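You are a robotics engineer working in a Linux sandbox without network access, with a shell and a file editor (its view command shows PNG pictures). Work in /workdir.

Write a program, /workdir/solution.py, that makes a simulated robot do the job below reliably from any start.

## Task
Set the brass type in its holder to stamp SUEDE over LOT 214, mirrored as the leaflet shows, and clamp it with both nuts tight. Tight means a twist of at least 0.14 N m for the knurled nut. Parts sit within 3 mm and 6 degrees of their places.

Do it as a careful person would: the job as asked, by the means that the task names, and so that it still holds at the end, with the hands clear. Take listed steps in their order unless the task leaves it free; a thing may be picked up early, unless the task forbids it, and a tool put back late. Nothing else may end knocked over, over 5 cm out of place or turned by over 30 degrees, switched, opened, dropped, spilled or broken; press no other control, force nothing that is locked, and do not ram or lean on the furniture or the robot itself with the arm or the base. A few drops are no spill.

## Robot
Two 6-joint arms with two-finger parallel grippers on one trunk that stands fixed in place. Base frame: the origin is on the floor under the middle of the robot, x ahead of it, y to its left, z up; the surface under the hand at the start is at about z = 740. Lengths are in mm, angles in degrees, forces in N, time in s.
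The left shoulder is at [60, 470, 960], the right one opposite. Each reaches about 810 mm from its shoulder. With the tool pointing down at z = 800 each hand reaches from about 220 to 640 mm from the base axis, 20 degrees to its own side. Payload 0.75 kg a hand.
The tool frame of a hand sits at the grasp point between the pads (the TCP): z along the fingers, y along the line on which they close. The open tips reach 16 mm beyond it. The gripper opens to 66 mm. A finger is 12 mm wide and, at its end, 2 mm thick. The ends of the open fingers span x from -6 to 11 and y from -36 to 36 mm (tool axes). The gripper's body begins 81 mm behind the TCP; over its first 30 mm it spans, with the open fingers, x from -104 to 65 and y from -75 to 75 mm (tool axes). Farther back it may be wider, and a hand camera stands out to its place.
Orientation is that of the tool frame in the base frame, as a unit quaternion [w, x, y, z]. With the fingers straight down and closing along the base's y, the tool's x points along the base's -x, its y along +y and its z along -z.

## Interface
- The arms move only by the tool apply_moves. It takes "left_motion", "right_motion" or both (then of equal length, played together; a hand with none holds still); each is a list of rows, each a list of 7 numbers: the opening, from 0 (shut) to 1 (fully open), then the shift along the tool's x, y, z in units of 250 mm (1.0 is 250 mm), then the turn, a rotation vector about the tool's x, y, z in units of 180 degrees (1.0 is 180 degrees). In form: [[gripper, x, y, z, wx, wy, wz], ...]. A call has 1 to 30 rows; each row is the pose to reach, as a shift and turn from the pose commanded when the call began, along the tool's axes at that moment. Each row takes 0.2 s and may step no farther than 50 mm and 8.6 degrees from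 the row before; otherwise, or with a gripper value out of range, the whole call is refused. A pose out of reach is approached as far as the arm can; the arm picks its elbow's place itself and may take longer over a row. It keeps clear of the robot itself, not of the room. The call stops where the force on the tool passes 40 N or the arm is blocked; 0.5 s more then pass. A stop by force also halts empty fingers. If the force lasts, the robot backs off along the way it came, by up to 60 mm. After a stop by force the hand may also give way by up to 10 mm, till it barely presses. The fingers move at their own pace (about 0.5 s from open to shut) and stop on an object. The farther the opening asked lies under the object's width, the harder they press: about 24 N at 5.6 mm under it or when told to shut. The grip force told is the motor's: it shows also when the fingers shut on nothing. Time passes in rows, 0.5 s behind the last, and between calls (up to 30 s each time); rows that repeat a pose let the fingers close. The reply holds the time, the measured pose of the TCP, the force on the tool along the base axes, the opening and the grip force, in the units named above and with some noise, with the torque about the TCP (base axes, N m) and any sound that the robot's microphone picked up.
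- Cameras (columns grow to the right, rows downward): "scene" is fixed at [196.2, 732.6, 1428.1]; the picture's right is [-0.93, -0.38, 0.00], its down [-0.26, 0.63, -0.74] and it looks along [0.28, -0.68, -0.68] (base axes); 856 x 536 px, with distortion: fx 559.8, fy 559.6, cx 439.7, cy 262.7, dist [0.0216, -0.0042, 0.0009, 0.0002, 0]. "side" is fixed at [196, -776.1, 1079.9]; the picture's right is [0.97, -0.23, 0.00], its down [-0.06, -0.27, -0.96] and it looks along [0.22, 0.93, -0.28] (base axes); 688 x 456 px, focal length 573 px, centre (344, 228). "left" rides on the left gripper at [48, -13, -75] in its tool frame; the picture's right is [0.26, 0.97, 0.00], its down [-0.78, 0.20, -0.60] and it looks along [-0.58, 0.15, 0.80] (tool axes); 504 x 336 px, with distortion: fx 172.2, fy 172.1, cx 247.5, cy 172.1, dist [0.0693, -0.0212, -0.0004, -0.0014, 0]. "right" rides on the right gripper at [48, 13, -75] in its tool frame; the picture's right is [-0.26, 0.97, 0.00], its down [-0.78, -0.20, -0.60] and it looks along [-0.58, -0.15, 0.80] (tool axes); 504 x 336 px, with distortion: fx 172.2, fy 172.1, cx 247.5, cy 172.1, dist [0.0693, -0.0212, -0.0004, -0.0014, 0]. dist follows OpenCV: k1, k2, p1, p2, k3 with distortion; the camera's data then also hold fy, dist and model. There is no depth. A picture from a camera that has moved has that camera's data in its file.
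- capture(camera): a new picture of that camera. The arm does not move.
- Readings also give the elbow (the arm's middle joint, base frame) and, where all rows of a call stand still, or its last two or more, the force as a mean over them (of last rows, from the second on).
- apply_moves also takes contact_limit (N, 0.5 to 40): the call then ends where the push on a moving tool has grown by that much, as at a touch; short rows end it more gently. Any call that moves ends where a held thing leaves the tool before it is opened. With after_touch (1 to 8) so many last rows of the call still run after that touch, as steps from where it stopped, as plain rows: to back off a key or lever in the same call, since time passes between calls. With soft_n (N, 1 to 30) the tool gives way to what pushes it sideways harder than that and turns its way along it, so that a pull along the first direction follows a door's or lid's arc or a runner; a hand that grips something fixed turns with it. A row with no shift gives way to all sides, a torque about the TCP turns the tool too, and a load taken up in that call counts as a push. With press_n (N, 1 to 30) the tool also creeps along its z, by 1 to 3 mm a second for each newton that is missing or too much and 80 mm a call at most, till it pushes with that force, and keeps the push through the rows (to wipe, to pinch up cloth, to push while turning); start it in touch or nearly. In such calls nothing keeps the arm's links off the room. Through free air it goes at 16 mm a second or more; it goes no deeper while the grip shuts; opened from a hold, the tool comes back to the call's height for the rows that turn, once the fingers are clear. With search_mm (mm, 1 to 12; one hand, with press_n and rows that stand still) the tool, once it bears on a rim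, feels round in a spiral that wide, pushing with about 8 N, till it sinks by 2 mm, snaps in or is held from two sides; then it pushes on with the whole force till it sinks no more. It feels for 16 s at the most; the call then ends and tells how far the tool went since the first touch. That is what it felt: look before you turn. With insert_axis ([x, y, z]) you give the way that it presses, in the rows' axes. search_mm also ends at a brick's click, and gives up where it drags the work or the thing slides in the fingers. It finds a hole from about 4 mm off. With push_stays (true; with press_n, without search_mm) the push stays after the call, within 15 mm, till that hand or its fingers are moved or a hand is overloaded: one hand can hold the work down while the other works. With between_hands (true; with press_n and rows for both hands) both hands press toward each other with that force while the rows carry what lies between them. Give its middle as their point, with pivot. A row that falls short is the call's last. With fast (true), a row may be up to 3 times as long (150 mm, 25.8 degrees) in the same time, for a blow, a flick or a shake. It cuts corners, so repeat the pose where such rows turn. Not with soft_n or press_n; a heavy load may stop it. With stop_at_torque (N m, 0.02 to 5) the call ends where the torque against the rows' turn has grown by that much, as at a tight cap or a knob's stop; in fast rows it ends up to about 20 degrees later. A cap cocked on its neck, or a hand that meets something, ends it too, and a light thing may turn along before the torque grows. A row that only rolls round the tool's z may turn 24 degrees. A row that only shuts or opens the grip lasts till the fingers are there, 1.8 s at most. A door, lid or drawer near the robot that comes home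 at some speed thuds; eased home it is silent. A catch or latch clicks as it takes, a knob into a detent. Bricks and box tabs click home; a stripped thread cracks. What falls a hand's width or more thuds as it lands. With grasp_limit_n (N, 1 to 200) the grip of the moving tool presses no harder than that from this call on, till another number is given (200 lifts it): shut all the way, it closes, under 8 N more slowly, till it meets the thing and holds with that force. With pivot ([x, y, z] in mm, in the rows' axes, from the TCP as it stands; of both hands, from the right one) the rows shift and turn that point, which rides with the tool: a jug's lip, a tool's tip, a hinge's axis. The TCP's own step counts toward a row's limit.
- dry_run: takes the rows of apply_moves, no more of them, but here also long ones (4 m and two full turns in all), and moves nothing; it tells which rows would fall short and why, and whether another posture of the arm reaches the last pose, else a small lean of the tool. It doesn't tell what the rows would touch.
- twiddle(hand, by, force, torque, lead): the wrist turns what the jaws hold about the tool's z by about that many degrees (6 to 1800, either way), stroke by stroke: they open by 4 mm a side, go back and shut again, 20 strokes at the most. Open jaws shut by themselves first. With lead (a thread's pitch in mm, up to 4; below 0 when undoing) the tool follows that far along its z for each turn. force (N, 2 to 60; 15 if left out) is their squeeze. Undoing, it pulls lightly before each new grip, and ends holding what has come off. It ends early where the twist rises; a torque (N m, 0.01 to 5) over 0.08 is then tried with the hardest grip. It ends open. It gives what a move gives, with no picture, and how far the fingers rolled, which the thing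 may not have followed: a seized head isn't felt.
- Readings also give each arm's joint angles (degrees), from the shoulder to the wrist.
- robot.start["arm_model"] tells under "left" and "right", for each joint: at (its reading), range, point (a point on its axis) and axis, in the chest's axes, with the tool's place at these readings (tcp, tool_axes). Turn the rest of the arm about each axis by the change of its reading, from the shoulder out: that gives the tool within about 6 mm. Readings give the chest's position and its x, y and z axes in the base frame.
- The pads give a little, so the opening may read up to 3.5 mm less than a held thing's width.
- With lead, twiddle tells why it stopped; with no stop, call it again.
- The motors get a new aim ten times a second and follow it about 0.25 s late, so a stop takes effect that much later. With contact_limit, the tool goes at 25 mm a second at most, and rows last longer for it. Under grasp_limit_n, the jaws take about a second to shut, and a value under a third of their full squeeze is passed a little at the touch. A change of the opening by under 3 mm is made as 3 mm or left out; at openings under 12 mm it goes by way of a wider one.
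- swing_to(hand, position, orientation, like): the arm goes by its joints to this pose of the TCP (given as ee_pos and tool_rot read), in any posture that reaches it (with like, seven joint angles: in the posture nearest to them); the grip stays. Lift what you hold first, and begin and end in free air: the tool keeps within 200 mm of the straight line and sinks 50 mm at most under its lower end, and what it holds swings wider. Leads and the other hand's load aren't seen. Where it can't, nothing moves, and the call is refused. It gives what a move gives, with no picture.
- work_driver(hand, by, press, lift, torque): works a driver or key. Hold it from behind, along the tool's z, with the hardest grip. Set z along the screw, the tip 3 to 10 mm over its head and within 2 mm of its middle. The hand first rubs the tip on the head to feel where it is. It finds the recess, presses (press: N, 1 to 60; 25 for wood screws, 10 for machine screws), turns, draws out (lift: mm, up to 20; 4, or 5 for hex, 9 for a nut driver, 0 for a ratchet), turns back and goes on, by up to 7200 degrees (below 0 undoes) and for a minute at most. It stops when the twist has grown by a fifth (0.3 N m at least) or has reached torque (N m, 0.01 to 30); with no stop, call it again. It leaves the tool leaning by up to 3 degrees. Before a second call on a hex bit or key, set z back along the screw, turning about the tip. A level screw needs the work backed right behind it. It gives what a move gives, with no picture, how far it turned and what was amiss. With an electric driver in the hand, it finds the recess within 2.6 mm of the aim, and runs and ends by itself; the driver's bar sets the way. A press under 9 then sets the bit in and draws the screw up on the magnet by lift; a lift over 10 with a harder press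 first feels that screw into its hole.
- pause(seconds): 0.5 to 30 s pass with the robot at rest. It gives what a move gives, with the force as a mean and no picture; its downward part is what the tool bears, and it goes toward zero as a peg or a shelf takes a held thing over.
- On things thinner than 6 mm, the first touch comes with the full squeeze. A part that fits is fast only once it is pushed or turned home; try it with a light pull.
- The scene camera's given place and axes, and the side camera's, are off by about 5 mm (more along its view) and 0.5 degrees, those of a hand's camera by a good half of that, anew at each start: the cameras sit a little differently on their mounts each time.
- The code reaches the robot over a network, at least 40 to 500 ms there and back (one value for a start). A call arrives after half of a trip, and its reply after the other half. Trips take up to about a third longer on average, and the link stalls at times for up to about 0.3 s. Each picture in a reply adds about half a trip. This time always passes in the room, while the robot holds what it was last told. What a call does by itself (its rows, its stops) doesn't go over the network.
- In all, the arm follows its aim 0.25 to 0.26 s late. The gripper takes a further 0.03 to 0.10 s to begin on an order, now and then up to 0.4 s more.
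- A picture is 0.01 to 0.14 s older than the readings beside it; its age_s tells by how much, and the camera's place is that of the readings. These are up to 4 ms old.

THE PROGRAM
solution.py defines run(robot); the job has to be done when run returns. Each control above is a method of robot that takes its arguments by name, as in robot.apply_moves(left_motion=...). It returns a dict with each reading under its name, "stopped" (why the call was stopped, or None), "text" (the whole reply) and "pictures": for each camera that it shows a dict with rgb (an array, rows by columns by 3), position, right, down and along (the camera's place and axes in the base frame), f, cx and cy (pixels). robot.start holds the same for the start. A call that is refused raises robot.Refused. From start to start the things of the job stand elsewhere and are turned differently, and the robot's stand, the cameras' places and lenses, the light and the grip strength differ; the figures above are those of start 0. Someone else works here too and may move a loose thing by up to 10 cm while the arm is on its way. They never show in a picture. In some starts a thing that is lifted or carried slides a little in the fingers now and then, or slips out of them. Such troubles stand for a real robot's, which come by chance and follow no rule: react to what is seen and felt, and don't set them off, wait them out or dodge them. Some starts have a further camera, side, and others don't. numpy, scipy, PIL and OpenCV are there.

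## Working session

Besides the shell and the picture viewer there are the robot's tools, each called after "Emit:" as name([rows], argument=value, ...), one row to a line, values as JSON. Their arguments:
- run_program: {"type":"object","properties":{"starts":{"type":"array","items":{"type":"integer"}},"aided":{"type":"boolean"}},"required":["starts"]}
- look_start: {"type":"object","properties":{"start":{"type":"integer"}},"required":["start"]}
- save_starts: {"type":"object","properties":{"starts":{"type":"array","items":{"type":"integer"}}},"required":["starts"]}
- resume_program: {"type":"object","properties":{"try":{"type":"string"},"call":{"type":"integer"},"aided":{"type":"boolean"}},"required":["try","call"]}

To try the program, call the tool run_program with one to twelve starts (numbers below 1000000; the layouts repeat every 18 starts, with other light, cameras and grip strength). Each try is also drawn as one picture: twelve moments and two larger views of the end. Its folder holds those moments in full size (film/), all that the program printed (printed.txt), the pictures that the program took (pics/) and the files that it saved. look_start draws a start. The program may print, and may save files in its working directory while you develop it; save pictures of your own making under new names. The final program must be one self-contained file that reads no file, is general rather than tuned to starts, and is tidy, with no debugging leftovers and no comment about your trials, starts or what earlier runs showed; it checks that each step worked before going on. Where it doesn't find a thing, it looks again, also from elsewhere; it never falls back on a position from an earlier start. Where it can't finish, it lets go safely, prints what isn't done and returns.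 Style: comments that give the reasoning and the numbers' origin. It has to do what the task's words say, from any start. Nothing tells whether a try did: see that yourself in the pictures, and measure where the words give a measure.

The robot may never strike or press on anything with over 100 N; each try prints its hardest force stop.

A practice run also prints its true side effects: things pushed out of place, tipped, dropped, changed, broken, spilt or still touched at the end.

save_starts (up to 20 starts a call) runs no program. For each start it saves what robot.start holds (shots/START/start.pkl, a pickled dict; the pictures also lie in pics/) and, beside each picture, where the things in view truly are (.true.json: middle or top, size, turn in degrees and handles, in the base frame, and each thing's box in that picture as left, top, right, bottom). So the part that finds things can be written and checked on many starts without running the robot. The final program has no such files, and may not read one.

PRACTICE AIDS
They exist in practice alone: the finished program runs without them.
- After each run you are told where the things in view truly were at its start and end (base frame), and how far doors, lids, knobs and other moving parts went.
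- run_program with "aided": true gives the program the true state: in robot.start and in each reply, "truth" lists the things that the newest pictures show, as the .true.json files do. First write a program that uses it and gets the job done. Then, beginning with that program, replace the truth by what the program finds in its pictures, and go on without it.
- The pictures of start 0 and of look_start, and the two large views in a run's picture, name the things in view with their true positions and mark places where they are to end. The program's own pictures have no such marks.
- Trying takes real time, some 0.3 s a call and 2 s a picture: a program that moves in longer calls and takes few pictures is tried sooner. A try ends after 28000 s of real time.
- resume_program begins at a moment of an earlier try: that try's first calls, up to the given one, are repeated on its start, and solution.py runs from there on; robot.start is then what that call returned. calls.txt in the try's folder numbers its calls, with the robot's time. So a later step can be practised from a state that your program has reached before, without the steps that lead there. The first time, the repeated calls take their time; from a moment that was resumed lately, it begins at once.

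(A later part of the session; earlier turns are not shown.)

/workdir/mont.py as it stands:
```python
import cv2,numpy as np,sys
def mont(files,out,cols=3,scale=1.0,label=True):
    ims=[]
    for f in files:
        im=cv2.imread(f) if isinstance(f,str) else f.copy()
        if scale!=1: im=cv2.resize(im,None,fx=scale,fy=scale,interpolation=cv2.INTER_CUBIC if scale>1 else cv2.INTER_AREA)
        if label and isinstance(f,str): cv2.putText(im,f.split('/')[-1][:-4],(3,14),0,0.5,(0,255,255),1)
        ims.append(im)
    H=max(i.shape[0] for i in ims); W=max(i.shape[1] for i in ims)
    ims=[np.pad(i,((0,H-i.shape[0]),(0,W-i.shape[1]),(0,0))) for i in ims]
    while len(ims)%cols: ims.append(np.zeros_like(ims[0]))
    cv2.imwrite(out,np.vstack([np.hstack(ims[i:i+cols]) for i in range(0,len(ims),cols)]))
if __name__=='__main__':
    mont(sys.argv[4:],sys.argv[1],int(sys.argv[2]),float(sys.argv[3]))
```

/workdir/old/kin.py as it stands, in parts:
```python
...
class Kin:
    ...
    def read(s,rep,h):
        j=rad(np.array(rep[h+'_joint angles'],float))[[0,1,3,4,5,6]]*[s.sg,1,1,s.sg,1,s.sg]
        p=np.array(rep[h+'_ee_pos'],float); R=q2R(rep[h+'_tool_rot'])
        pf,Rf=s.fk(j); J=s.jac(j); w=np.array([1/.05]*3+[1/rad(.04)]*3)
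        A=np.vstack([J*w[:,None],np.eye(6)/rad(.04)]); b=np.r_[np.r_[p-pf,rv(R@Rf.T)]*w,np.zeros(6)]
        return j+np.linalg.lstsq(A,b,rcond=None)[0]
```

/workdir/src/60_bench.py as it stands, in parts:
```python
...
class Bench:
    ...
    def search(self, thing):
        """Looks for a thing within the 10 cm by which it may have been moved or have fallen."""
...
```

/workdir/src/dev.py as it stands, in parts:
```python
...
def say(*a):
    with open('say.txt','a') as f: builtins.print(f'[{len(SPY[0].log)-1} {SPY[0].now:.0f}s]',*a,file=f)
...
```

```bash
cd /workdir && ls runs/035_start7 && cat runs/035_start7/printed.txt | head -20 && cut -c1-170 runs/035_start7/say.txt | awk 'NR<=40 || NR>150' | head -150
```

```text
calls.txt
film
film.png
log.pkl
pics
printed.txt
say.txt
solution.py
[0 0s] STEP finding the parts
[112 264s] STEP setting the type
[112 264s] PIECE S
[115 275s]   confirm S [ 0.05  0.08 -0.01] 0.91 True true[ 0.19  0.08 -0.02] yaw -1 tilt 0/0
[117 280s]   grasp S right lean 0 width 16.0 gap 15.0 final False [ 0.91  0.05 -1.24]
[120 288s]   load S [-1.37  0.17 -0.47] [ 0.11 -0.06 -0.35] 0.7 gap 15.0 true[ 0.53  0.03 -0.14] yaw -1 tilt 0/0
[126 297s]   confirm S [ 0.31 -1.31 -0.01] 0.95 True true[ 0.36  0.61 -0.01] yaw -1 tilt 0/0
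[129 306s]   confirm S [-0.01 -0.07 -0.  ] 0.94 True true[ 0.35  0.54 -0.01] yaw 0 tilt 0/0
[132 313s]   grasp S left lean 0 width 16.0 gap 15.0 final True [0.07 0.54 0.04]
[135 319s]   load S [-0.02 -0.16 -0.01] [ 0.73 -1.36 -0.33] 0.45 gap 15.0 true[ 0.37 -0.39 -0.04] yaw 1 tilt 1/1
[135 319s]   holder [-0.32 -0.02] -0.06 0.68 [True]
[137 322s]   load S [0.06 0.07 0.41] [-0.01  1.34  0.08] 0.52 gap 15.0 true[ 0.34 -0.18 -0.27] yaw 1 tilt 2/1
[137 322s]   holder [-0.03 -0.06] 0.1 0.68 [True]
[144 339s]   over [-2.85  0.25  9.39] down [-3.95 -0.62  0.31]
[145 341s]   slid [-0.05 -0.37  0.1 ]
[149 346s]   holder [-0.03  0.05] -0.04 0.64 [True]
[149 346s]   seated S [ 0.34 -0.33  0.35] 1.8 -0.2 0.48 0.93 1
[149 346s] PIECE U
[152 356s]   confirm U [ 0.19 -0.04 -0.  ] 0.94 True true[ 0.45  0.02 -0.02] yaw 0 tilt 0/0
[157 369s]   grasp U left lean 0 width 16.0 gap 15.0 final True [0.56 0.9  0.21]
[161 382s]   load U [-0.05 -0.16  0.49] [ 0.61  0.7  -0.56] 0.51 gap 15.0 true[0.04 0.32 0.17] yaw 1 tilt 1/0
[161 382s]   holder [0.11 0.08] 0.02 0.66 [True]
[163 385s]   load U [-0.06  0.09 -0.08] [0.05 1.2  0.05] 0.52 gap 15.0 true[ 0.43  0.01 -0.19] yaw 1 tilt 1/1
[163 385s]   holder [-0.08 -0.06] -0.01 0.63 [True]
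[167 395s]   over [-3.    0.67 10.34] down [-3.69 -0.84  0.46]
[168 397s]   slid [-0.01 -0.6   1.42]
[172 402s]   holder [0.1  0.06] 0.04 0.62 [True]
[172 402s]   seated U [ 0.23 -0.52  0.27] 1.7 -0.4 0.44 0.9 1
[172 402s] PIECE E
[174 408s]   confirm E [ 0.18 -0.04  0.  ] 0.93 True true[ 0.35 -0.16 -0.  ] yaw 0 tilt 0/0
[178 417s]   grasp E left lean 0 width 16.0 gap 15.0 final True [ 0.84 -0.88  0.13]
[181 425s]   load E [ 0.07 -0.06  0.15] [0.62 0.33 0.16] 0.62 gap 15.0 true[-0.08  0.3   0.39] yaw 0 tilt 1/0
[181 425s]   holder [0.44 0.01] -0.16 0.63 [True]
[183 428s]   load E [ 0.37 -0.01 -0.28] [0.07 1.35 0.21] 0.58 gap 15.0 true[-0.5   0.06  0.38] yaw -0 tilt 2/1
[183 428s]   holder [-0.19  0.06] 0.07 0.63 [True]
[185 433s]   over [-3.48  0.07  9.97] down [-4.08 -0.58  0.88]
[186 436s]   slid [-0.17 -0.65  0.78]
[190 440s]   holder [ 0.1  -0.03] -0.04 0.62 [True]
[190 440s]   seated E [-0.01 -0.52  0.57] 1.1 0.2 0.48 0.92 1
[190 440s] PIECE D
[426 925s]   seated D [ 0.72 -0.67  0.24] 3.2 -0.8 0.52 0.96 3
[426 925s]   seated E [ 0.35 -0.7  -0.01] 2.9 -0.6 0.53 0.97 3
[426 925s]   seated L [ 0.39 -0.79  1.24] 0.8 0.2 0.58 0.97 3
[426 925s]   seated O [-0.2  -0.65  0.41] 1.3 0.1 0.54 0.96 3
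[426 925s]   seated T [ 0.7  -0.78  0.81] 1.6 0.8 0.54 0.97 3
[426 925s]   seated spacer [ 1.21 -0.7   0.33] 2.0 -0.1 0.49 False 3
[426 925s]   seated 2 [ 0.45 -0.66  0.38] 1.5 -0.3 0.54 0.96 3
[426 925s]   seated 1 [-0.15 -0.6   0.29] 0.1 -0.0 0.51 0.97 3
[426 925s]   seated 4 [-0.42 -0.87  0.33] 1.1 -1.2 0.51 0.96 3
[426 925s] STEP laying on the bar
[430 933s]   bar [ 152.74   33.93   -4.94  154.86 -130.06   -3.9 ] 0.49 true[0.24 0.59 0.61] yaw -1 tilt 0/0
[432 936s]   confirm bar [ 0.23 -0.5   0.01] 0.46 True true[0.47 0.09 0.61] yaw -0 tilt 0/0
[441 958s]   grasp bar left lean 5 width 20.95738949442825 gap 20.7 final True [-0.36  1.01  0.77]
[444 965s]   load bar [-0.    0.05 -0.06] [ 0.89  0.34 -0.14] 0.53 gap 20.7 true[-0.39 -0.27  0.63] yaw -0 tilt 1/0
[444 965s]   holder [0.69 0.06] 0.15 0.67 [True]
[446 968s]   load bar [-0.   -0.14 -0.32] [ 0.41  0.22 -0.16] 0.56 gap 20.7 true[-0.92  0.39  1.15] yaw -0 tilt 1/1
[446 968s]   holder [-0.24  0.07] 0.14 0.68 [True]
[449 975s]   drop from [ 0.05 -0.27 23.8 ]
[455 984s]   bar [ 83.53  -0.38  16.98 -80.43   1.22  20.07] 0.5 true[-0.37  0.5   1.27] yaw -1 tilt 1/0
[455 984s]   holder [0.62 0.17] -0.24 0.54 [True, True]
[457 987s]   confirm bar [-0.08 -0.86 -0.01] 0.54 True true[-0.45 -0.36  1.27] yaw 0 tilt 1/0
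[459 992s]   grasp bar left lean 1 width 20.6 gap 20.7 final True [ 0.09 -0.93 -0.4 ]
[460 994s] TROUBLE the left arm was stopped: stopped in row 4 (left hand): the held thing left the tool; the commanded pose is now the measured one
[467 1004s]   bar [ 81.29  -0.45   3.29 -82.7   -0.4    1.97] 0.44 true[-0.09 -0.12 -0.6 ] yaw -0 tilt 0/0
[467 1004s]   holder [-0.26 -0.26] 0.03 0.56 [True, True]
[467 1004s] STEP tightening the first nut
[470 1015s]   confirm nut [-0.35 -0.03 -0.  ] 0.5 True true[-0.28 -0.18  0.49] yaw -10 tilt 0/0
[472 1020s]   grasp nut left lean 0 width 22.0 gap 19.5 final True [ 0.73  0.12 -0.56]
[475 1028s]   load nut [ 0.22 -0.03  0.64] [-0.04  3.1  -0.01] 0.57 gap 19.5 true[ 0.46 -1.03 -0.59] yaw -10 tilt 3/0
[475 1028s]   holder [-0.66 -0.04] -0.14 0.57 [True]
[477 1031s]   load nut [-0.3   0.04  0.35] [-0.09  0.48 -0.01] 0.55 gap 19.5 true[ 0.27  0.06 -0.08] yaw -10 tilt 1/3
[477 1031s]   holder [0.   0.01] -0.02 0.55 [True]
[479 1036s]   over [ 0.21 -0.15  3.5 ] down [ 0.17 -0.04 -0.48]
[486 1055s]   holder [0.23 0.28] -0.08 0.58 [True]
[488 1058s]   holder [0.04 0.12] -0.09 0.59 [True]
[488 1058s]   nut [81.92  0.03 14.33] 0.51 true[-0.09  0.29 -1.17] yaw 81 tilt 0/0
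[490 1062s]   stroke left lean 0 320 gap 19.5 [-0.2  -0.25 12.78]
[497 1073s]   holder [-0.05 -0.02] 0.03 0.59 [True]
[497 1073s]   nut [81.86  0.03 13.37] 0.53 true[-0.2   0.31 -1.12] yaw 36 tilt 0/0
[500 1080s]   stroke left lean 0 320 gap 19.5 [ 0.46 -1.09 11.4 ]
[507 1091s]   holder [0.01 0.01] 0.0 0.58 [True]
[507 1091s]   nut [81.85  0.01 12.51] 0.53 true[-0.21  0.3  -0.98] yaw -8 tilt 0/0
[509 1096s]   stroke left lean 0 320 gap 19.5 [ 0.3  -0.84 10.3 ]
[517 1108s]   holder [-0.   -0.02] 0.02 0.58 [True]
[517 1108s]   nut [81.87  0.03 11.73] 0.47 true[-0.19  0.32 -0.75] yaw -54 tilt 0/0
[523 1122s]   stroke left lean 0 320 gap 19.5 [-0.26 -0.67  8.87]
[530 1134s]   holder [ 0.01 -0.01] 0.02 0.56 [True]
[530 1134s]   nut [81.84 -0.   11.09] 0.43 true[-0.21  0.31 -0.4 ] yaw 81 tilt 0/0
[533 1140s]   stroke left lean 0 320 gap 19.5 [ 0.3  -0.93  7.6 ]
[546 1153s]   twists 0.013479316036753775 0.11227078329631071 19.5
[551 1160s]   holder [-0.02  0.01] 0.05 0.56 [True]
[551 1160s]   nut [81.83 -0.07  9.94] 0.37 true[-0.25  0.31 -1.54] yaw 39 tilt 0/0
[557 1174s]   stroke left lean 0 320 gap 20.1 [-0.16 -0.5   7.12]
[605 1214s]   twists 0.03041811397540679 0.25858677397165947 19.2
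[609 1221s]   holder [-0.05  0.03] 0.01 0.54 [True]
[609 1221s]   nut [81.86 -0.09  9.05] 0.38 true[-0.27  0.34 -1.43] yaw -11 tilt 0/0
[617 1240s]   stroke left lean 0 320 gap 19.8 [-0.53  0.52  6.52]
[621 1244s]   twists [0.   0.   0.   0.2  0.23 0.26 0.4 ] 19.5
[623 1246s]   holder [-0.17 -0.18] 0.2 0.52 [True]
[623 1246s]   nut [81.9   0.05  8.8 ] 0.42 true[-0.4   0.6  -1.66] yaw -6 tilt 0/0
[624 1248s] STEP tightening the second nut
[627 1262s]   confirm nut [-0.23  0.03 -0.01] 0.66 True true[0.41 0.51 0.48] yaw 9 tilt 0/0
[629 1267s]   grasp nut right lean 0 width 22.0 gap 20.7 final False [-0.96  0.41  0.98]
[632 1273s]   load nut [-0.86 -0.13  0.67] [-0.06  4.47  0.  ] 0.69 gap 20.7 true[ 0.12  0.51 -1.01] yaw 8 tilt 5/1
[638 1282s]   confirm nut [-0.22 -0.81 -0.  ] 0.64 True true[ 0.06 -0.    0.5 ] yaw 8 tilt 0/0
[641 1292s]   confirm nut [ 0.27  0.08 -0.  ] 0.54 True true[0.33 0.08 0.49] yaw 8 tilt 0/0
[643 1298s]   grasp nut left lean 0 width 22.0 gap 19.5 final True [ 0.15 -0.31 -1.3 ]
[646 1303s]   load nut [0.35 0.17 0.84] [ 0.19  0.76 -0.  ] 0.58 gap 19.5 true[ 0.15 -0.07 -0.84] yaw 9 tilt 1/2
[646 1303s]   holder [ 0.63 -0.17] 0.1 0.63 [True]
[648 1306s]   load nut [-0.45  0.04  0.54] [ 0.15 -0.38 -0.  ] 0.6 gap 19.5 true[ 0.91  1.04 -1.71] yaw 9 tilt 0/1
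[648 1306s]   holder [ 0.13 -0.03] -0.04 0.62 [True]
[652 1315s]   over [0.08 0.26 4.52] down [-0.41  0.09 -1.16]
[658 1326s]   holder [-0.14 -0.07] -0.11 0.55 [True]
[658 1326s]   nut [-82.28  -0.15  14.94] 0.49 true[ 0.1  -0.45 -1.05] yaw -87 tilt 0/0
[660 1330s]   stroke left lean 0 320 gap 19.5 [-0.44 -1.29 13.02]
[667 1341s]   holder [ 0.16 -0.12] -0.07 0.53 [True]
[667 1341s]   nut [-82.29  -0.14  14.29] 0.5 true[ 0.24 -0.47 -0.73] yaw 49 tilt 0/0
[668 1343s]   stroke left lean 0 320 gap 19.5 [-0.67 -0.49 12.46]
[676 1354s]   holder [0.04 0.01] -0.02 0.55 [True]
[676 1354s]   nut [-82.33  -0.14  13.41] 0.48 true[ 0.24 -0.43 -0.63] yaw 3 tilt 0/0
[678 1359s]   stroke left lean 0 320 gap 19.5 [-0.79 -1.1  11.27]
[685 1370s]   holder [ 0.06 -0.04] -0.02 0.52 [True]
[685 1370s]   nut [-82.37  -0.18  12.78] 0.51 true[ 0.25 -0.48 -0.29] yaw -41 tilt 0/0
[688 1377s]   stroke left lean 0 320 gap 19.5 [-0.34 -1.53 10.48]
[695 1389s]   holder [-0.26  0.1 ] 0.03 0.53 [True]
[695 1389s]   nut [-82.28  -0.12  11.69] 0.47 true[ 0.07 -0.36 -0.4 ] yaw -86 tilt 0/0
[699 1398s]   stroke left lean 0 320 gap 19.5 [-0.53 -0.56  9.08]
[706 1410s]   holder [0.09 0.  ] -0.03 0.54 [True]
[706 1410s]   nut [-82.32  -0.13  10.76] 0.38 true[ 0.12 -0.33 -0.35] yaw 48 tilt 0/0
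[710 1419s]   stroke left lean 0 320 gap 19.5 [-0.7  -1.1   7.73]
[744 1448s]   twists 0.06394614997695428 0.16299401070273598 19.5
[749 1455s]   holder [ 0.04 -0.06] -0.05 0.52 [True]
[749 1455s]   nut [-82.29  -0.16   9.66] 0.37 true[ 0.19 -0.34 -0.48] yaw 5 tilt 0/0
[750 1457s]   stroke left lean 0 320 gap 19.5 [-0.47 -1.08  7.33]
[797 1496s]   twists [-0.02  0.03 -0.    0.07  0.05  0.01  0.01  0.03  0.    0.21  0.24  0.26] 19.5
[799 1498s]   holder [-0.72  0.44] 0.18 0.71 [True]
[799 1498s]   nut [-81.92  -0.05   8.22] 0.43 true[-0.17 -0.05 -1.91] yaw -89 tilt 0/0
```

View /workdir/runs/035_start7/film.png

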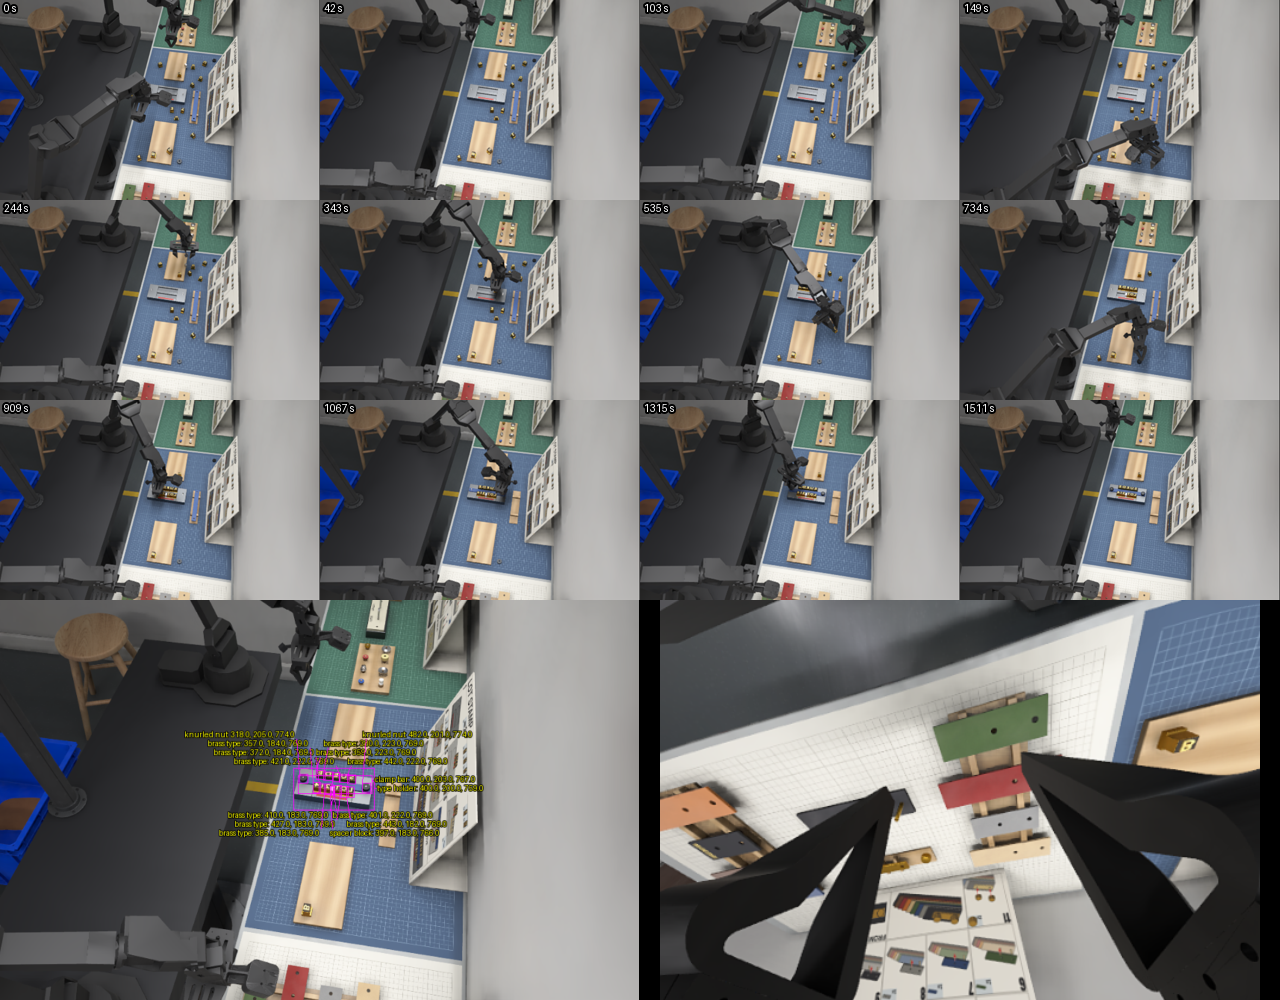

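```bash
cd /workdir && cat > summ.py <<'EOF'
import sys,re,glob,os
import numpy as np
def summ(d):
    L=open(d+'/say.txt').read().splitlines() if os.path.exists(d+'/say.txt') else []
    pr=open(d+'/printed.txt').read().strip()
    print('==',os.path.basename(d),L[-1].split(']')[0]+']' if L else '',pr[:300])
    step=''
    for i,l in enumerate(L):
        if 'STEP' in l or 'PIECE' in l: step=l.split('] ')[1]
        if 'TROUBLE' in l: print('  ',step[5:22],'|',l[:170])
        if 'Traceback' in l: print('\n'.join(L[i:][-7:]))
        if '  bar [' in l and len([x for x in L[:i] if '  bar [' in x]): print('  ',l[:110])
        if 'twists [' in l: print('  ',re.sub(' +',' ',l)[-70:])
    def col(key,pat):
        return [float(m.group(1)) for l in L if key in l for m in [re.search(pat,l)] if m]
    f=lambda v:f'{min(v):.2f}' if v else '-'
    print('   min scores: load',f(col('  load ',r'\] ([-\d.]+) gap')),'holder',f(col('  holder ',r' ([-\d.]+) \[(?:True|False)')),
          'nut',f(col('  nut [',r'\] ([-\d.]+)(?: true|\s*$)')),'| grasps',sum('  grasp ' in l for l in L),'overs',sum('  over ' in l for l in L),'strokes',sum('  stroke ' in l for l in L))
for a in sys.argv[1:]:
    for d in sorted(glob.glob(f'runs/{a}*'),key=lambda s:int(s.split('start')[1])): summ(d)
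EOF
python3 summ.py 035
```

```text
== 035_start4 [680 1497s] 
   [414 1011s]   bar [ 82.05  -0.92   2.97 -81.95  -0.57   3.11] 0.62 true[-0.24 -0.26 -0.48] yaw -0 tilt 2/0
   sts [0.06 0.13 0.02 0.08 0.13 0.16 0.13 0.15 0.23 0.22 0.18 0.29] 19.3
   ts [-0. 0.03 -0.04 -0.02 -0. -0.03 0.16 0.01 0.18 0.24 0.26 0.21] 19.3
   min scores: load 0.53 holder 0.40 nut 0.45 | grasps 18 overs 19 strokes 14
== 035_start7 [799 1498s] 
   [455 984s]   bar [ 83.53  -0.38  16.98 -80.43   1.22  20.07] 0.5 true[-0.37  0.5   1.27] yaw -1 tilt 1/0
   laying on the bar | [460 994s] TROUBLE the left arm was stopped: stopped in row 4 (left hand): the held thing left the tool; the commanded pose is now the measured one
   [467 1004s]   bar [ 81.29  -0.45   3.29 -82.7   -0.4    1.97] 0.44 true[-0.09 -0.12 -0.6 ] yaw -0 tilt 0/0
   [621 1244s] twists [0. 0. 0. 0.2 0.23 0.26 0.4 ] 19.5
   wists [-0.02 0.03 -0. 0.07 0.05 0.01 0.01 0.03 0. 0.21 0.24 0.26] 19.5
   min scores: load 0.45 holder 0.36 nut 0.37 | grasps 20 overs 14 strokes 14
```

Emit:
run_program(starts=[0,1,2,3,5,6,8,17], aided=true)

```text
start 0: the program did not end by itself; ended at 443 s after 176 calls; force stops 0; side effects: none; picture: runs/036_start0/film.png
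truly, at the start (base frame, mm): type holder middle [375.0, 50.0, 759.0], turned -8.0 degrees; brass type middle [342.0, -41.0, 753.0], turned 138.0 degrees; brass type middle [538.0, 245.0, 753.0], turned 177.0 degrees; brass type middle [587.0, -142.0, 753.0], turned -11.0 degrees; brass type middle [541.0, 339.0, 753.0], turned -7.0 degrees; brass type middle [281.0, 394.0, 753.0], turned -89.0 degrees; brass type middle [315.0, -152.0, 753.0], turned -3.0 degrees; brass type middle [329.0, 293.0, 753.0], turned 4.0 degrees; brass type middle [521.0, -95.0, 753.0], turned -120.0 degrees; spacer block middle [484.0, 307.0, 750.0], turned -131.0 degrees; brass type middle [308.0, 201.0, 753.0], turned -166.0 degrees; brass type middle [512.0, -155.0, 753.0], turned 16.0 degrees; brass type middle [363.0, 155.0, 753.0], turned 41.0 degrees; clamp bar middle [535.0, 70.0, 758.0], turned -90.0 degrees; knurled nut middle [467.0, 413.0, 751.0], turned -118.0 degrees; knurled nut middle [388.0, -304.0, 744.0], turned 95.0 degrees
truly, at the end (base frame, mm): type holder middle [375.0, 50.0, 759.0], turned -8.0 degrees; brass type middle [342.0, -41.0, 753.0], turned 138.0 degrees; brass type middle [538.0, 245.0, 753.0], turned 177.0 degrees; brass type middle [587.0, -142.0, 753.0], turned -11.0 degrees; brass type middle [541.0, 339.0, 753.0], turned -7.0 degrees; brass type middle [281.0, 394.0, 753.0], turned -89.0 degrees; brass type middle [315.0, -152.0, 753.0], turned -3.0 degrees; brass type middle [329.0, 293.0, 753.0], turned 4.0 degrees; brass type middle [521.0, -95.0, 753.0], turned -120.0 degrees; spacer block middle [484.0, 307.0, 750.0], turned -131.0 degrees; brass type middle [308.0, 201.0, 753.0], turned -166.0 degrees; brass type middle [512.0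, -155.0, 753.0], turned 16.0 degrees; brass type middle [363.0, 155.0, 753.0], turned 41.0 degrees; clamp bar middle [535.0, 70.0, 758.0], turned -90.0 degrees; knurled nut middle [467.0, 413.0, 751.0], turned -118.0 degrees; knurled nut middle [388.0, -304.0, 744.0], turned 95.0 degrees

start 1: the program ran to its end; ended at 919 s after 345 calls; force stops 0; side effects: none; picture: runs/036_start1/film.png
truly, at the start (base frame, mm): type holder middle [413.0, 146.0, 759.0], turned 159.0 degrees; brass type middle [568.0, -106.0, 753.0], turned -123.0 degrees; brass type middle [350.0, 294.0, 753.0], turned -82.0 degrees; brass type middle [375.0, -48.0, 753.0], turned 168.0 degrees; brass type middle [445.0, 261.0, 753.0], turned 60.0 degrees; brass type middle [467.0, -14.0, 763.0], turned 96.0 degrees; brass type middle [418.0, -17.0, 763.0], turned 76.0 degrees; brass type middle [662.0, 388.0, 753.0], turned -100.0 degrees; brass type middle [549.0, 19.0, 748.0], turned 2.0 degrees; spacer block middle [581.0, 354.0, 750.0], turned -103.0 degrees; brass type middle [417.0, 539.0, 748.0], turned 150.0 degrees; brass type middle [568.0, -32.0, 753.0], turned -7.0 degrees; brass type middle [553.0, 307.0, 753.0], turned -31.0 degrees; clamp bar middle [576.0, 160.0, 758.0], turned -84.0 degrees; knurled nut middle [367.0, 413.0, 744.0], turned -78.0 degrees; knurled nut middle [351.0, -139.0, 744.0], turned 171.0 degrees
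truly, at the end (base frame, mm): type holder middle [413.0, 146.0, 759.0], turned 159.0 degrees; brass type middle [366.0, 140.0, 769.0], turned 159.0 degrees; brass type middle [385.0, 132.0, 769.0], turned 159.0 degrees; brass type middle [444.0, 110.0, 769.0], turned 159.0 degrees; brass type middle [424.0, 118.0, 769.0], turned 159.0 degrees; brass type middle [404.0, 125.0, 769.0], turned 159.0 degrees; brass type middle [378.0, 177.0, 769.0], turned 159.0 degrees; brass type middle [738.0, 337.0, 750.0], turned 168.0 degrees; brass type middle [549.0, 19.0, 748.0], turned 2.0 degrees; spacer block middle [581.0, 354.0, 750.0], turned -103.0 degrees; brass type middle [417.0, 539.0, 748.0], turned 150.0 degrees; brass type middle [568.0, -32.0, 753.0], turned -7.0 degrees; brass type middle [553.0, 307.0, 753.0], turned -31.0 degrees; clamp bar middle [576.0, 160.0, 758.0], turned -84.0 degrees; knurled nut middle [367.0, 413.0, 744.0], turned -78.0 degrees; knurled nut middle [351.0, -139.0, 744.0], turned 171.0 degrees
Not done: setting the type, laying on the bar, tightening the first nut, tightening the second nut (no way was found to move the type).

start 2: the program ran to its end; ended at 2985 s after 995 calls; force stops 8, the hardest at 42 N; side effects: none; picture: runs/036_start2/film.png
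truly, at the start (base frame, mm): type holder middle [416.0, 55.0, 759.0], turned -87.0 degrees; brass type middle [317.0, 94.0, 753.0], turned 88.0 degrees; brass type middle [326.0, 284.0, 753.0], turned -43.0 degrees; brass type middle [573.0, -206.0, 750.0], turned -70.0 degrees; brass type middle [551.0, 295.0, 753.0], turned -49.0 degrees; brass type middle [332.0, -24.0, 753.0], turned -29.0 degrees; brass type middle [323.0, -154.0, 753.0], turned -93.0 degrees; brass type middle [549.0, 416.0, 753.0], turned -75.0 degrees; brass type middle [374.0, -101.0, 753.0], turned -100.0 degrees; spacer block middle [632.0, 249.0, 750.0], turned -25.0 degrees; brass type middle [308.0, 378.0, 753.0], turned -71.0 degrees; brass type middle [352.0, -293.0, 753.0], turned -128.0 degrees; brass type middle [545.0, -105.0, 763.0], turned 113.0 degrees; clamp bar middle [534.0, 104.0, 758.0], turned -83.0 degrees; knurled nut middle [293.0, 147.0, 744.0], turned -79.0 degrees; knurled nut middle [313.0, 36.0, 744.0], turned 11.0 degrees
truly, at the end (base frame, mm): type holder middle [417.0, 54.0, 759.0], turned -87.0 degrees; brass type middle [442.0, 13.0, 769.0], turned -87.0 degrees; brass type middle [441.0, 34.0, 769.0], turned -87.0 degrees; brass type middle [438.0, 95.0, 769.0], turned -87.0 degrees; brass type middle [439.0, 75.0, 769.0], turned -87.0 degrees; brass type middle [440.0, 54.0, 769.0], turned -87.0 degrees; brass type middle [403.0, 9.0, 769.0], turned -87.0 degrees; brass type middle [402.0, 25.0, 769.0], turned -87.0 degrees; brass type middle [401.0, 42.0, 769.0], turned -87.0 degrees; spacer block middle [400.0, 59.0, 766.0], turned -88.0 degrees; brass type middle [308.0, 378.0, 753.0], turned -71.0 degrees; brass type middle [352.0, -293.0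, 753.0], turned -128.0 degrees; brass type middle [545.0, -105.0, 763.0], turned 113.0 degrees; clamp bar middle [534.0, 104.0, 758.0], turned -83.0 degrees; knurled nut middle [293.0, 147.0, 744.0], turned -79.0 degrees; knurled nut middle [313.0, 36.0, 744.0], turned 11.0 degrees
Not done: setting the type, laying on the bar, tightening the first nut, tightening the second nut (no spacer was found).

start 3: the simulator could not run this start; take another

start 5: the program ran to its end; ended at 2390 s after 819 calls; force stops 2, the hardest at 40 N; side effects: none; picture: runs/036_start5/film.png
truly, at the start (base frame, mm): type holder middle [490.0, 15.0, 759.0], turned -89.0 degrees; brass type middle [356.0, -193.0, 753.0], turned 36.0 degrees; brass type middle [382.0, 117.0, 753.0], turned -136.0 degrees; brass type middle [487.0, -373.0, 750.0], turned 158.0 degrees; brass type middle [646.0, 319.0, 753.0], turned 124.0 degrees; brass type middle [335.0, 186.0, 753.0], turned 106.0 degrees; brass type middle [442.0, -176.0, 763.0], turned 153.0 degrees; brass type middle [452.0, 196.0, 763.0], turned -104.0 degrees; brass type middle [363.0, 71.0, 753.0], turned -174.0 degrees; spacer block middle [439.0, 357.0, 760.0], turned -102.0 degrees; brass type middle [361.0, 321.0, 753.0], turned -54.0 degrees; brass type middle [605.0, -229.0, 753.0], turned 36.0 degrees; brass type middle [417.0, -35.0, 753.0], turned 153.0 degrees; clamp bar middle [591.0, 34.0, 758.0], turned -84.0 degrees; knurled nut middle [603.0, 242.0, 744.0], turned 145.0 degrees; knurled nut middle [580.0, -165.0, 744.0], turned 101.0 degrees
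truly, at the end (base frame, mm): type holder middle [490.0, 14.0, 759.0], turned -89.0 degrees; brass type middle [513.0, -27.0, 769.0], turned -89.0 degrees; brass type middle [513.0, -7.0, 769.0], turned -89.0 degrees; brass type middle [513.0, 55.0, 769.0], turned -89.0 degrees; brass type middle [513.0, 35.0, 769.0], turned -89.0 degrees; brass type middle [513.0, 14.0, 769.0], turned -89.0 degrees; brass type middle [475.0, -30.0, 769.0], turned -89.0 degrees; brass type middle [475.0, -14.0, 769.0], turned -89.0 degrees; brass type middle [474.0, 3.0, 769.0], turned -89.0 degrees; spacer block middle [474.0, 16.0, 766.0], turned 91.0 degrees; brass type middle [474.0, 28.0, 769.0], turned -90.0 degrees; brass type middle [473.0, 59.0, 767.0], turned 92.0 degrees; brass type middle [417.0, -35.0, 753.0], turned 153.0 degrees; clamp bar middle [591.0, 34.0, 758.0], turned -84.0 degrees; knurled nut middle [603.0, 242.0, 744.0], turned 145.0 degrees; knurled nut middle [580.0, -165.0, 744.0], turned 101.0 degrees
Not done: setting the type, laying on the bar, tightening the first nut, tightening the second nut (no way was found to move the type).

start 6: the simulator could not run this start; take another

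start 8: the simulator could not run this start; take another

start 17: the simulator could not run this start; take another
```

```bash
cd /workdir; free -m; nproc; ls -la runs/036_* | head -70; python3 summ.py 036 2>&1 | cut -c1-220
```

```text
               total        used        free      shared  buff/cache   available
Mem:            3984         347        3641          13         222        3637
Swap:              0           0           0
2
runs/036_start0:
total 1608
drwxr-xr-x  4 agent agent    4096 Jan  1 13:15 .
drwxr-xr-x 69 agent agent    4096 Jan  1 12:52 ..
-rw-r--r--  1 agent agent    3746 Jan  1  1970 calls.txt
drwxr-xr-x  2 agent agent    4096 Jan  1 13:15 film
-rw-r--r--  1 agent agent 1505410 Jan  1  1970 film.png
drwxr-xr-x  2 agent agent    4096 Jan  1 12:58 pics
-rw-r--r--  1 agent agent       0 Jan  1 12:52 printed.txt
-rw-r--r--  1 agent agent      70 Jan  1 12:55 say.txt
-rw-r--r--  1 agent agent  114419 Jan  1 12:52 solution.py

runs/036_start1:
total 49336
drwxr-xr-x  4 agent agent     4096 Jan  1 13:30 .
drwxr-xr-x 69 agent agent     4096 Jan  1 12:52 ..
-rw-r--r--  1 agent agent     7742 Jan  1  1970 calls.txt
drwxr-xr-x  2 agent agent     4096 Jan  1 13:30 film
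-rw-r--r--  1 agent agent  1418490 Jan  1  1970 film.png
-rw-r--r--  1 agent agent 48945432 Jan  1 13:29 log.pkl
drwxr-xr-x  2 agent agent     4096 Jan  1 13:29 pics
-rw-r--r--  1 agent agent      136 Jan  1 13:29 printed.txt
-rw-r--r--  1 agent agent     6325 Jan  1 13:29 say.txt
-rw-r--r--  1 agent agent   114419 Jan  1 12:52 solution.py

runs/036_start17:
total 188
drwxr-xr-x  4 agent agent   4096 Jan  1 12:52 .
drwxr-xr-x 69 agent agent   4096 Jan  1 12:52 ..
drwxr-xr-x  2 agent agent  36864 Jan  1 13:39 .link
drwxr-xr-x  2 agent agent  12288 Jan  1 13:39 pics
-rw-r--r--  1 agent agent      0 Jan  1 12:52 printed.txt
-rw-r--r--  1 agent agent  13271 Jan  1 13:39 say.txt
-rw-r--r--  1 agent agent 114419 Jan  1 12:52 solution.py

runs/036_start2:
total 121692
drwxr-xr-x  4 agent agent      4096 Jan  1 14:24 .
drwxr-xr-x 69 agent agent      4096 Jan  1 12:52 ..
-rw-r--r--  1 agent agent     23361 Jan  1  1970 calls.txt
drwxr-xr-x  2 agent agent      4096 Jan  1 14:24 film
-rw-r--r--  1 agent agent   1389821 Jan  1  1970 film.png
-rw-r--r--  1 agent agent 123017809 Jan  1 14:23 log.pkl
drwxr-xr-x  2 agent agent     20480 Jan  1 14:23 pics
-rw-r--r--  1 agent agent       122 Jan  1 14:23 printed.txt
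-rw-r--r--  1 agent agent     17851 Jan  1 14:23 say.txt
-rw-r--r--  1 agent agent    114419 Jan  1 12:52 solution.py

runs/036_start3:
total 140
drwxr-xr-x  4 agent agent   4096 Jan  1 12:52 .
drwxr-xr-x 69 agent agent   4096 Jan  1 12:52 ..
drwxr-xr-x  2 agent agent  12288 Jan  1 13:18 .link
drwxr-xr-x  2 agent agent   4096 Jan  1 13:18 pics
-rw-r--r--  1 agent agent      0 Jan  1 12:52 printed.txt
-rw-r--r--  1 agent agent   2301 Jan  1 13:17 say.txt
-rw-r--r--  1 agent agent 114419 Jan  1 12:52 solution.py

runs/036_start5:
total 110968
drwxr-xr-x  4 agent agent      4096 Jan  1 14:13 .
drwxr-xr-x 69 agent agent      4096 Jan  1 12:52 ..
-rw-r--r--  1 agent agent     19035 Jan  1  1970 calls.txt
drwxr-xr-x  2 agent agent      4096 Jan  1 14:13 film
-rw-r--r--  1 agent agent   1347372 Jan  1  1970 film.png
-rw-r--r--  1 agent agent 112083627 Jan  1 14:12 log.pkl
drwxr-xr-x  2 agent agent     20480 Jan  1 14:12 pics
-rw-r--r--  1 agent agent       136 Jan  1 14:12 printed.txt
-rw-r--r--  1 agent agent     16504 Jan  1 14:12 say.txt
-rw-r--r--  1 agent agent    114419 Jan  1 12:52 solution.py
== 036_start0 [80 202s] 
   finding the parts | [80 202s] TROUBLE no place to look from
   min scores: load - holder - nut - | grasps 0 overs 0 strokes 0
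== 036_start1 [342 912s] Not done: setting the type, laying on the bar, tightening the first nut, tightening the second nut (no way was found to move the type).
    D | [190 477s] TROUBLE the left arm was stopped: stopped in row 9 (left hand): the held thing left the tool; the commanded pose is now the measured one
    D | [221 555s] TROUBLE the type is not where it was expected
    O | [315 853s] TROUBLE the left arm was stopped: stopped in row 8 (left hand): the held thing left the tool; the commanded pose is now the measured one
    O | [330 891s] TROUBLE no way was found to move the type
    O | [332 896s] TROUBLE no way was found to move the type
    O | [334 899s] TROUBLE no way was found to move the type
    O | [336 902s] TROUBLE no way was found to move the type
    O | [338 906s] TROUBLE no way was found to move the type
    O | [340 909s] TROUBLE no way was found to move the type
    O | [342 912s] TROUBLE no way was found to move the type
   min scores: load 0.55 holder 0.45 nut - | grasps 10 overs 6 strokes 0
== 036_start2 [992 2977s] Not done: setting the type, laying on the bar, tightening the first nut, tightening the second nut (no spacer was found).
    U | [141 353s] TROUBLE the left arm does not settle
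    E | [288 764s] TROUBLE the left arm was stopped: stopped in row 8 (left hand): the force on the tool passed its limit at 40 N (the readings are from after the stop); the comm
    E | [355 937s] TROUBLE the E does not go into its pocket
    O | [464 1222s] TROUBLE the left arm was stopped: stopped in row 8 (left hand): the force on the tool passed its limit at 40 N (the readings are from after the stop); the com
    T | [517 1385s] TROUBLE the right arm was stopped: stopped in row 7 (right hand): the force on the tool passed its limit at 40 N (the readings are from after the stop); the c
    spacer | [593 1586s] TROUBLE the left arm was stopped: stopped in row 7 (left hand): the force on the tool passed its limit at 40 N (the readings are from after the stop); the com
    spacer | [630 1688s] TROUBLE the left arm was stopped: stopped in row 8 (left hand): the force on the tool passed its limit at 40 N (the readings are from after the stop); the com
    spacer | [671 2082s] TROUBLE the left arm was stopped: stopped in row 9 (left hand): the force on the tool passed its limit at 40 N (the readings are from after the stop); the com
    spacer | [724 2221s] TROUBLE the left arm does not settle
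    spacer | [771 2353s] TROUBLE the left arm was stopped: stopped in row 8 (left hand): the force on the tool passed its limit at 42 N (the readings are from after the stop); the com
    spacer | [816 2478s] TROUBLE the left arm was stopped: stopped in row 8 (left hand): the force on the tool passed its limit at 40 N (the readings are from after the stop); the com
    spacer | [871 2622s] TROUBLE the spacer is not where it was expected
    spacer | [992 2977s] TROUBLE no spacer was found
   min scores: load 0.57 holder 0.54 nut - | grasps 22 overs 21 strokes 0
== 036_start3 [191 499s] 
    U | [170 447s] TROUBLE the right arm does not settle
    U | [191 499s] TROUBLE the right arm was stopped: stopped in row 7 (right hand): the held thing left the tool; the commanded pose is now the measured one
   min scores: load 0.73 holder 0.67 nut - | grasps 4 overs 2 strokes 0
== 036_start5 [816 2380s] Not done: setting the type, laying on the bar, tightening the first nut, tightening the second nut (no way was found to move the type).
    U | [190 462s] TROUBLE the U is not where it was expected
    U | [247 646s] TROUBLE the left arm does not settle
    E | [286 739s] TROUBLE the E is not where it was expected
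    E | [374 956s] TROUBLE the type is not where it was expected
    E | [402 1020s] TROUBLE the type is not where it was expected
    O | [495 1258s] TROUBLE the left arm does not settle
    spacer | [564 1480s] TROUBLE the left arm was stopped: stopped in row 9 (left hand): the force on the tool passed its limit at 40 N (the readings are from after the stop); the com
    spacer | [607 1584s] TROUBLE the left arm was stopped: stopped in row 8 (left hand): the force on the tool passed its limit at 40 N (the readings are from after the stop); the com
    1 | [738 2192s] TROUBLE the right arm does not settle
    1 | [788 2314s] TROUBLE the 1 is not where it was expected
    1 | [806 2358s] TROUBLE no way was found to move the type
    1 | [808 2364s] TROUBLE no way was found to move the type
    1 | [810 2368s] TROUBLE no way was found to move the type
    1 | [812 2373s] TROUBLE no way was found to move the type
    1 | [814 2377s] TROUBLE no way was found to move the type
    1 | [816 2380s] TROUBLE no way was found to move the type
   min scores: load 0.36 holder 0.58 nut - | grasps 22 overs 16 strokes 0
== 036_start6 [222 610s] 
    S | [115 316s] TROUBLE the type is not where it was expected
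    S | [137 372s] TROUBLE the type is not where it was expected
    S | [158 423s] TROUBLE the type is not where it was expected
    S | [179 485s] TROUBLE the type is not where it was expected
    S | [200 544s] TROUBLE the type is not where it was expected
    S | [222 610s] TROUBLE the type is not where it was expected
   min scores: load - holder - nut - | grasps 6 overs 0 strokes 0
== 036_start8 [678 1782s] 
    O | [256 637s] TROUBLE the left arm does not settle
    spacer | [354 885s] TROUBLE the spacer is not where it was expected
    spacer | [391 981s] TROUBLE the left arm does not settle
    spacer | [424 1055s] TROUBLE the spacer is not where it was expected
    2 | [471 1170s] TROUBLE the 2 is not where it was expected
    4 | [558 1438s] TROUBLE the S is not where it was expected
    4 | [678 1782s] TROUBLE no S was found
   min scores: load 0.42 holder 0.56 nut - | grasps 18 overs 17 strokes 0
== 036_start17 [567 1381s] 
    S | [185 436s] TROUBLE the S does not go into its pocket
    S | [247 611s] TROUBLE the S does not go into its pocket
    S | [304 747s] TROUBLE the S does not go into its pocket
   min scores: load 0.45 holder 0.59 nut - | grasps 16 overs 25 strokes 0
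```

```bash
cd /workdir && cat lib.py calls.py mkres.py; ls runs/036_start1/pics | head -8; cat runs/036_start1/pics/$(ls runs/036_start1/pics | grep json | head -1); head -5 runs/036_start1/calls.txt; du -sh runs; df -h . | tail -1
```

```text
import glob,pickle,sys,json,time
for f in sorted(glob.glob('/workdir/src/[0-9]*.py')): exec(compile(open(f).read(),f,'exec'))
from mont import mont
say=print; truth_miss=lambda *a:''; checkpoint=lambda *a:0
np.set_printoptions(precision=2,suppress=True,linewidth=170)
def load(run):
    d=pickle.load(open(sorted(glob.glob(f'/workdir/runs/{run}/log.pkl'))[-1],'rb')); V=[]
    for m in d['views']:
        v=View(d['log'][m['call']][2]['pictures'][m['arm']],m['gains']); v.__dict__.update(m); v.tool=v.T@inv(v.cam); V.append(v.without(finger_solids(v.tool,v.gap)))
    return d,V
def bgr(a): return np.ascontiguousarray(np.clip(a,0,255).astype(np.uint8)[...,::-1])
def rect(v,T,x0,x1,y0,y1,s,img=None):
    """plane z=0 of frame T, x to the right, y up"""
    xs,ys=np.arange(x0,x1,s)+s/2,np.arange(y1,y0,-s)-s/2
    P=np.stack([*np.meshgrid(xs,ys),np.zeros((len(ys),len(xs)))],-1)
    return cv2.remap(v.rgb if img is None else img,v.pixels(apply(T,P)).astype(np.float32),None,cv2.INTER_CUBIC)
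def gridded(im,x0,x1,y0,y1,s,step=10,gam=1.0,lines=False):
    im=bgr(255*(np.clip(im,0,255)/255)**gam)
    for x in range(int(np.ceil(x0/step))*step,int(x1),step):
        u=int((x-x0)/s); cv2.line(im,(u,0),(u,im.shape[0] if lines else 14),(0,200,255) if x==0 else (0,200,0),1); cv2.putText(im,str(x),(u+1,10),0,.33,(0,0,255))
    for y in range(int(np.ceil(y0/step))*step,int(y1),step):
        u=int((y1-y)/s); cv2.line(im,(0,u),(im.shape[1] if lines else 14,u),(0,200,255) if y==0 else (0,200,0),1); cv2.putText(im,str(y),(0,u-1),0,.33,(0,0,255))
    return im
def stack(vs,T,x0,x1,y0,y1,s,pw=2):
    acc=0;W=0
    xs,ys=np.arange(x0,x1,s)+s/2,np.arange(y1,y0,-s)-s/2
    P=apply(T,np.stack([*np.meshgrid(xs,ys),np.zeros((len(ys),len(xs)))],-1))
    for v in vs:
        uv=v.pixels(P).astype(np.float32); d=v.eye-P; r=norm(d,axis=-1)
        w=v.sees(uv)*(np.maximum(d@T[:3,2],0)/r**2*100)**pw
        acc=acc+w[...,None]*cv2.remap(v.rgb,uv,None,cv2.INTER_CUBIC); W=W+w
    return (acc/(W[...,None]+1e-9)).astype(np.float32)
def facing(v,c,half=24,n=160):
    """virtual upright camera aimed at c"""
    d=unit(c-v.eye); r=unit(np.cross(d,Z)); u=np.cross(r,d)
    return rect(v,pose(c,np.array([r,u,-d]).T),-half,half,-half,half,2*half/n)
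def overlay(v,shape,T,half=22,n=220,gam=.7,c=None):
    c=T[:3,3] if c is None else c
    d=unit(c-v.eye); r=unit(np.cross(d,Z)); u=np.cross(r,d); F=pose(c,np.array([r,u,-d]).T)
    im=bgr(255*(np.clip(rect(v,F,-half,half,-half,half,2*half/n),0,255)/255)**gam)
    if shape is None: return im
    m=shape.marks[~shape.hides(shape.marks[:,:3],apply(inv(T),v.eye))]
    P=apply(inv(F)@T,m[:,:3]); e=apply(inv(F),v.eye); P=P[:,:2]*e[2]/(e[2]-P[:,2:])
    for x,y in P:
        i,j=int((half-y)*n/2/half),int((x+half)*n/2/half)
        if 0<=i<n and 0<=j<n: im[i,j]=(0,0,255) if n<200 else (0,255,0)
    return im
def groups(run):
    d,V=load(run); G={}
    for v in V:
        if v.tag: G.setdefault(tuple(v.tag[1]),[]).append(v)
    out=[]
    for t in d['dump']['truth']:
        c=np.array(t['centre'])+d['dump']['off']
        vs=[v for k in G for v in G[k] if v.tag[0]==t['name'] and norm(np.array(k)-c)<(3 if t['size'][0]<100 else 100)]
        out.append((t,c,vs))
    return out,V
def thing_of(t):
    if t is None: return None
    if t['name'] in SHAPES: return Thing(t['name'],t['T'],score=t['score'])
    parts=[Prism(*p) for p in t['parts']]
    return Thing(t['name'],t['T'],Shape(parts,[p.edges(5) if t['name']=='type' else p.edges(200) for p in parts]),t['score'])
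def bench_of(d,key='state',robot=None):
    s=d['dump'][key]
    class R: start=d['log'][0][2]
    b=Job(robot or R)
    for a,f,si in zip(b.arms,s['fits'],s['sight']): a.fit=f.copy(); a.sightings=list(si)
    L=b.layout=Layout.__new__(Layout); L.__dict__.update(s['layout']); L.fixtures=[thing_of(t) for t in L.fixtures]
    L.leaflet=L.fixtures[0]; L.boards=[t for t in L.fixtures if t.name=='board']
    b.holder,b.rest=(thing_of(s[k]) for k in ('holder','rest'))
    b.loose=[thing_of(t) for t in s['loose']]; b.fitted=[thing_of(t) for t in s['fitted']]
    return b
# calls.py run a b [pic.png]: readings of calls a..b, and their pictures
exec(open('/workdir/lib.py').read())
d,V=load(sys.argv[1]); a,b=int(sys.argv[2]),int(sys.argv[3])
for i,(n,kw,rep) in enumerate(d['log']):
    if a<=i<=b and n!='capture':
        h=kw.get('hand') or ('left' if 'left_motion' in kw else 'right')
        print(i,n[:5],h[0],len(kw.get(h+'_motion',[])),rep['time_s'],rep[h+'_ee_pos'],'F',rep[h+'_wrist_force'],rep[h+'_finger_gap'],(rep['stopped'] or '')[:150])
vs=[v for v in V if a<=v.call<=b][:6]; print([v.call for v in vs])
if vs:
    s=1 if len(vs)<3 else .66
    ims=[cv2.resize(bgr(255*(np.clip(v.rgb,0,255)/255)**.8),None,fx=s,fy=s,interpolation=cv2.INTER_AREA) for v in vs]
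    while len(ims)>3 and len(ims)%3: ims.append(0*ims[0])
    cv2.imwrite('o.png',np.vstack([np.hstack(ims[i:i+3]) for i in range(0,len(ims),3)]))
# mkres.py RUN key -> res.py with the embedded checkpoint
exec(open('/workdir/lib.py').read()); import base64,zlib
d,V=load(sys.argv[1]); s=d['dump'][sys.argv[2]]
if isinstance(s,tuple):
    call,st,name,cmd,H=s; b=bench_of(dict(d,dump=dict(state=st)))
    for a in b.arms:
        a.take(d['log'][call][2]); a.forget_command()
        if a.name==name:
            v=[v for v in V if v.call<=call][-1]; a.command=cmd; a.opening=0; a.drift=(v.T@inv(a.camera)-a.tool_at(v.q))[:3,3]
    for a,bi in zip(b.arms,st['bias']): a.bias=bi
    s=dict(st,call=call,held=dict(name='nut',T=H,score=1),active=name,more={},arms=[{k:v for k,v in a.__dict__.items() if k not in('robot','reply')} for a in b.arms])
open('res.py','w').write(f"import base64,zlib\nSTATE=pickle.loads(zlib.decompress(base64.b64decode({base64.b64encode(zlib.compress(pickle.dumps(s)))!r})))\n"); print('call',s['call'])
000_left.json
000_left.png
000_right.json
000_right.png
000_scene.json
000_scene.png
000_side.json
000_side.png
{"position": [384.6, 328.1, 1077.6], "right": [-0.2541, 0.9671, 0.0069], "down": [0.7822, 0.2014, 0.5896], "along": [0.5689, 0.1552, -0.8076], "f": 172.2, "cx": 247.5, "cy": 172.1, "fy": 172.1, "dist": [0.0693, -0.0212, -0.0004, -0.0014, 0], "model": "radial", "age_s": 0.021}1 0.9 s swing_to
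2 1.9 s swing_to
3 5.7 s apply_moves
4 8.2 s apply_moves
5 8.4 s capture
2.6G	runs
/dev/vda        252G  4.3G   77G   6% /
```

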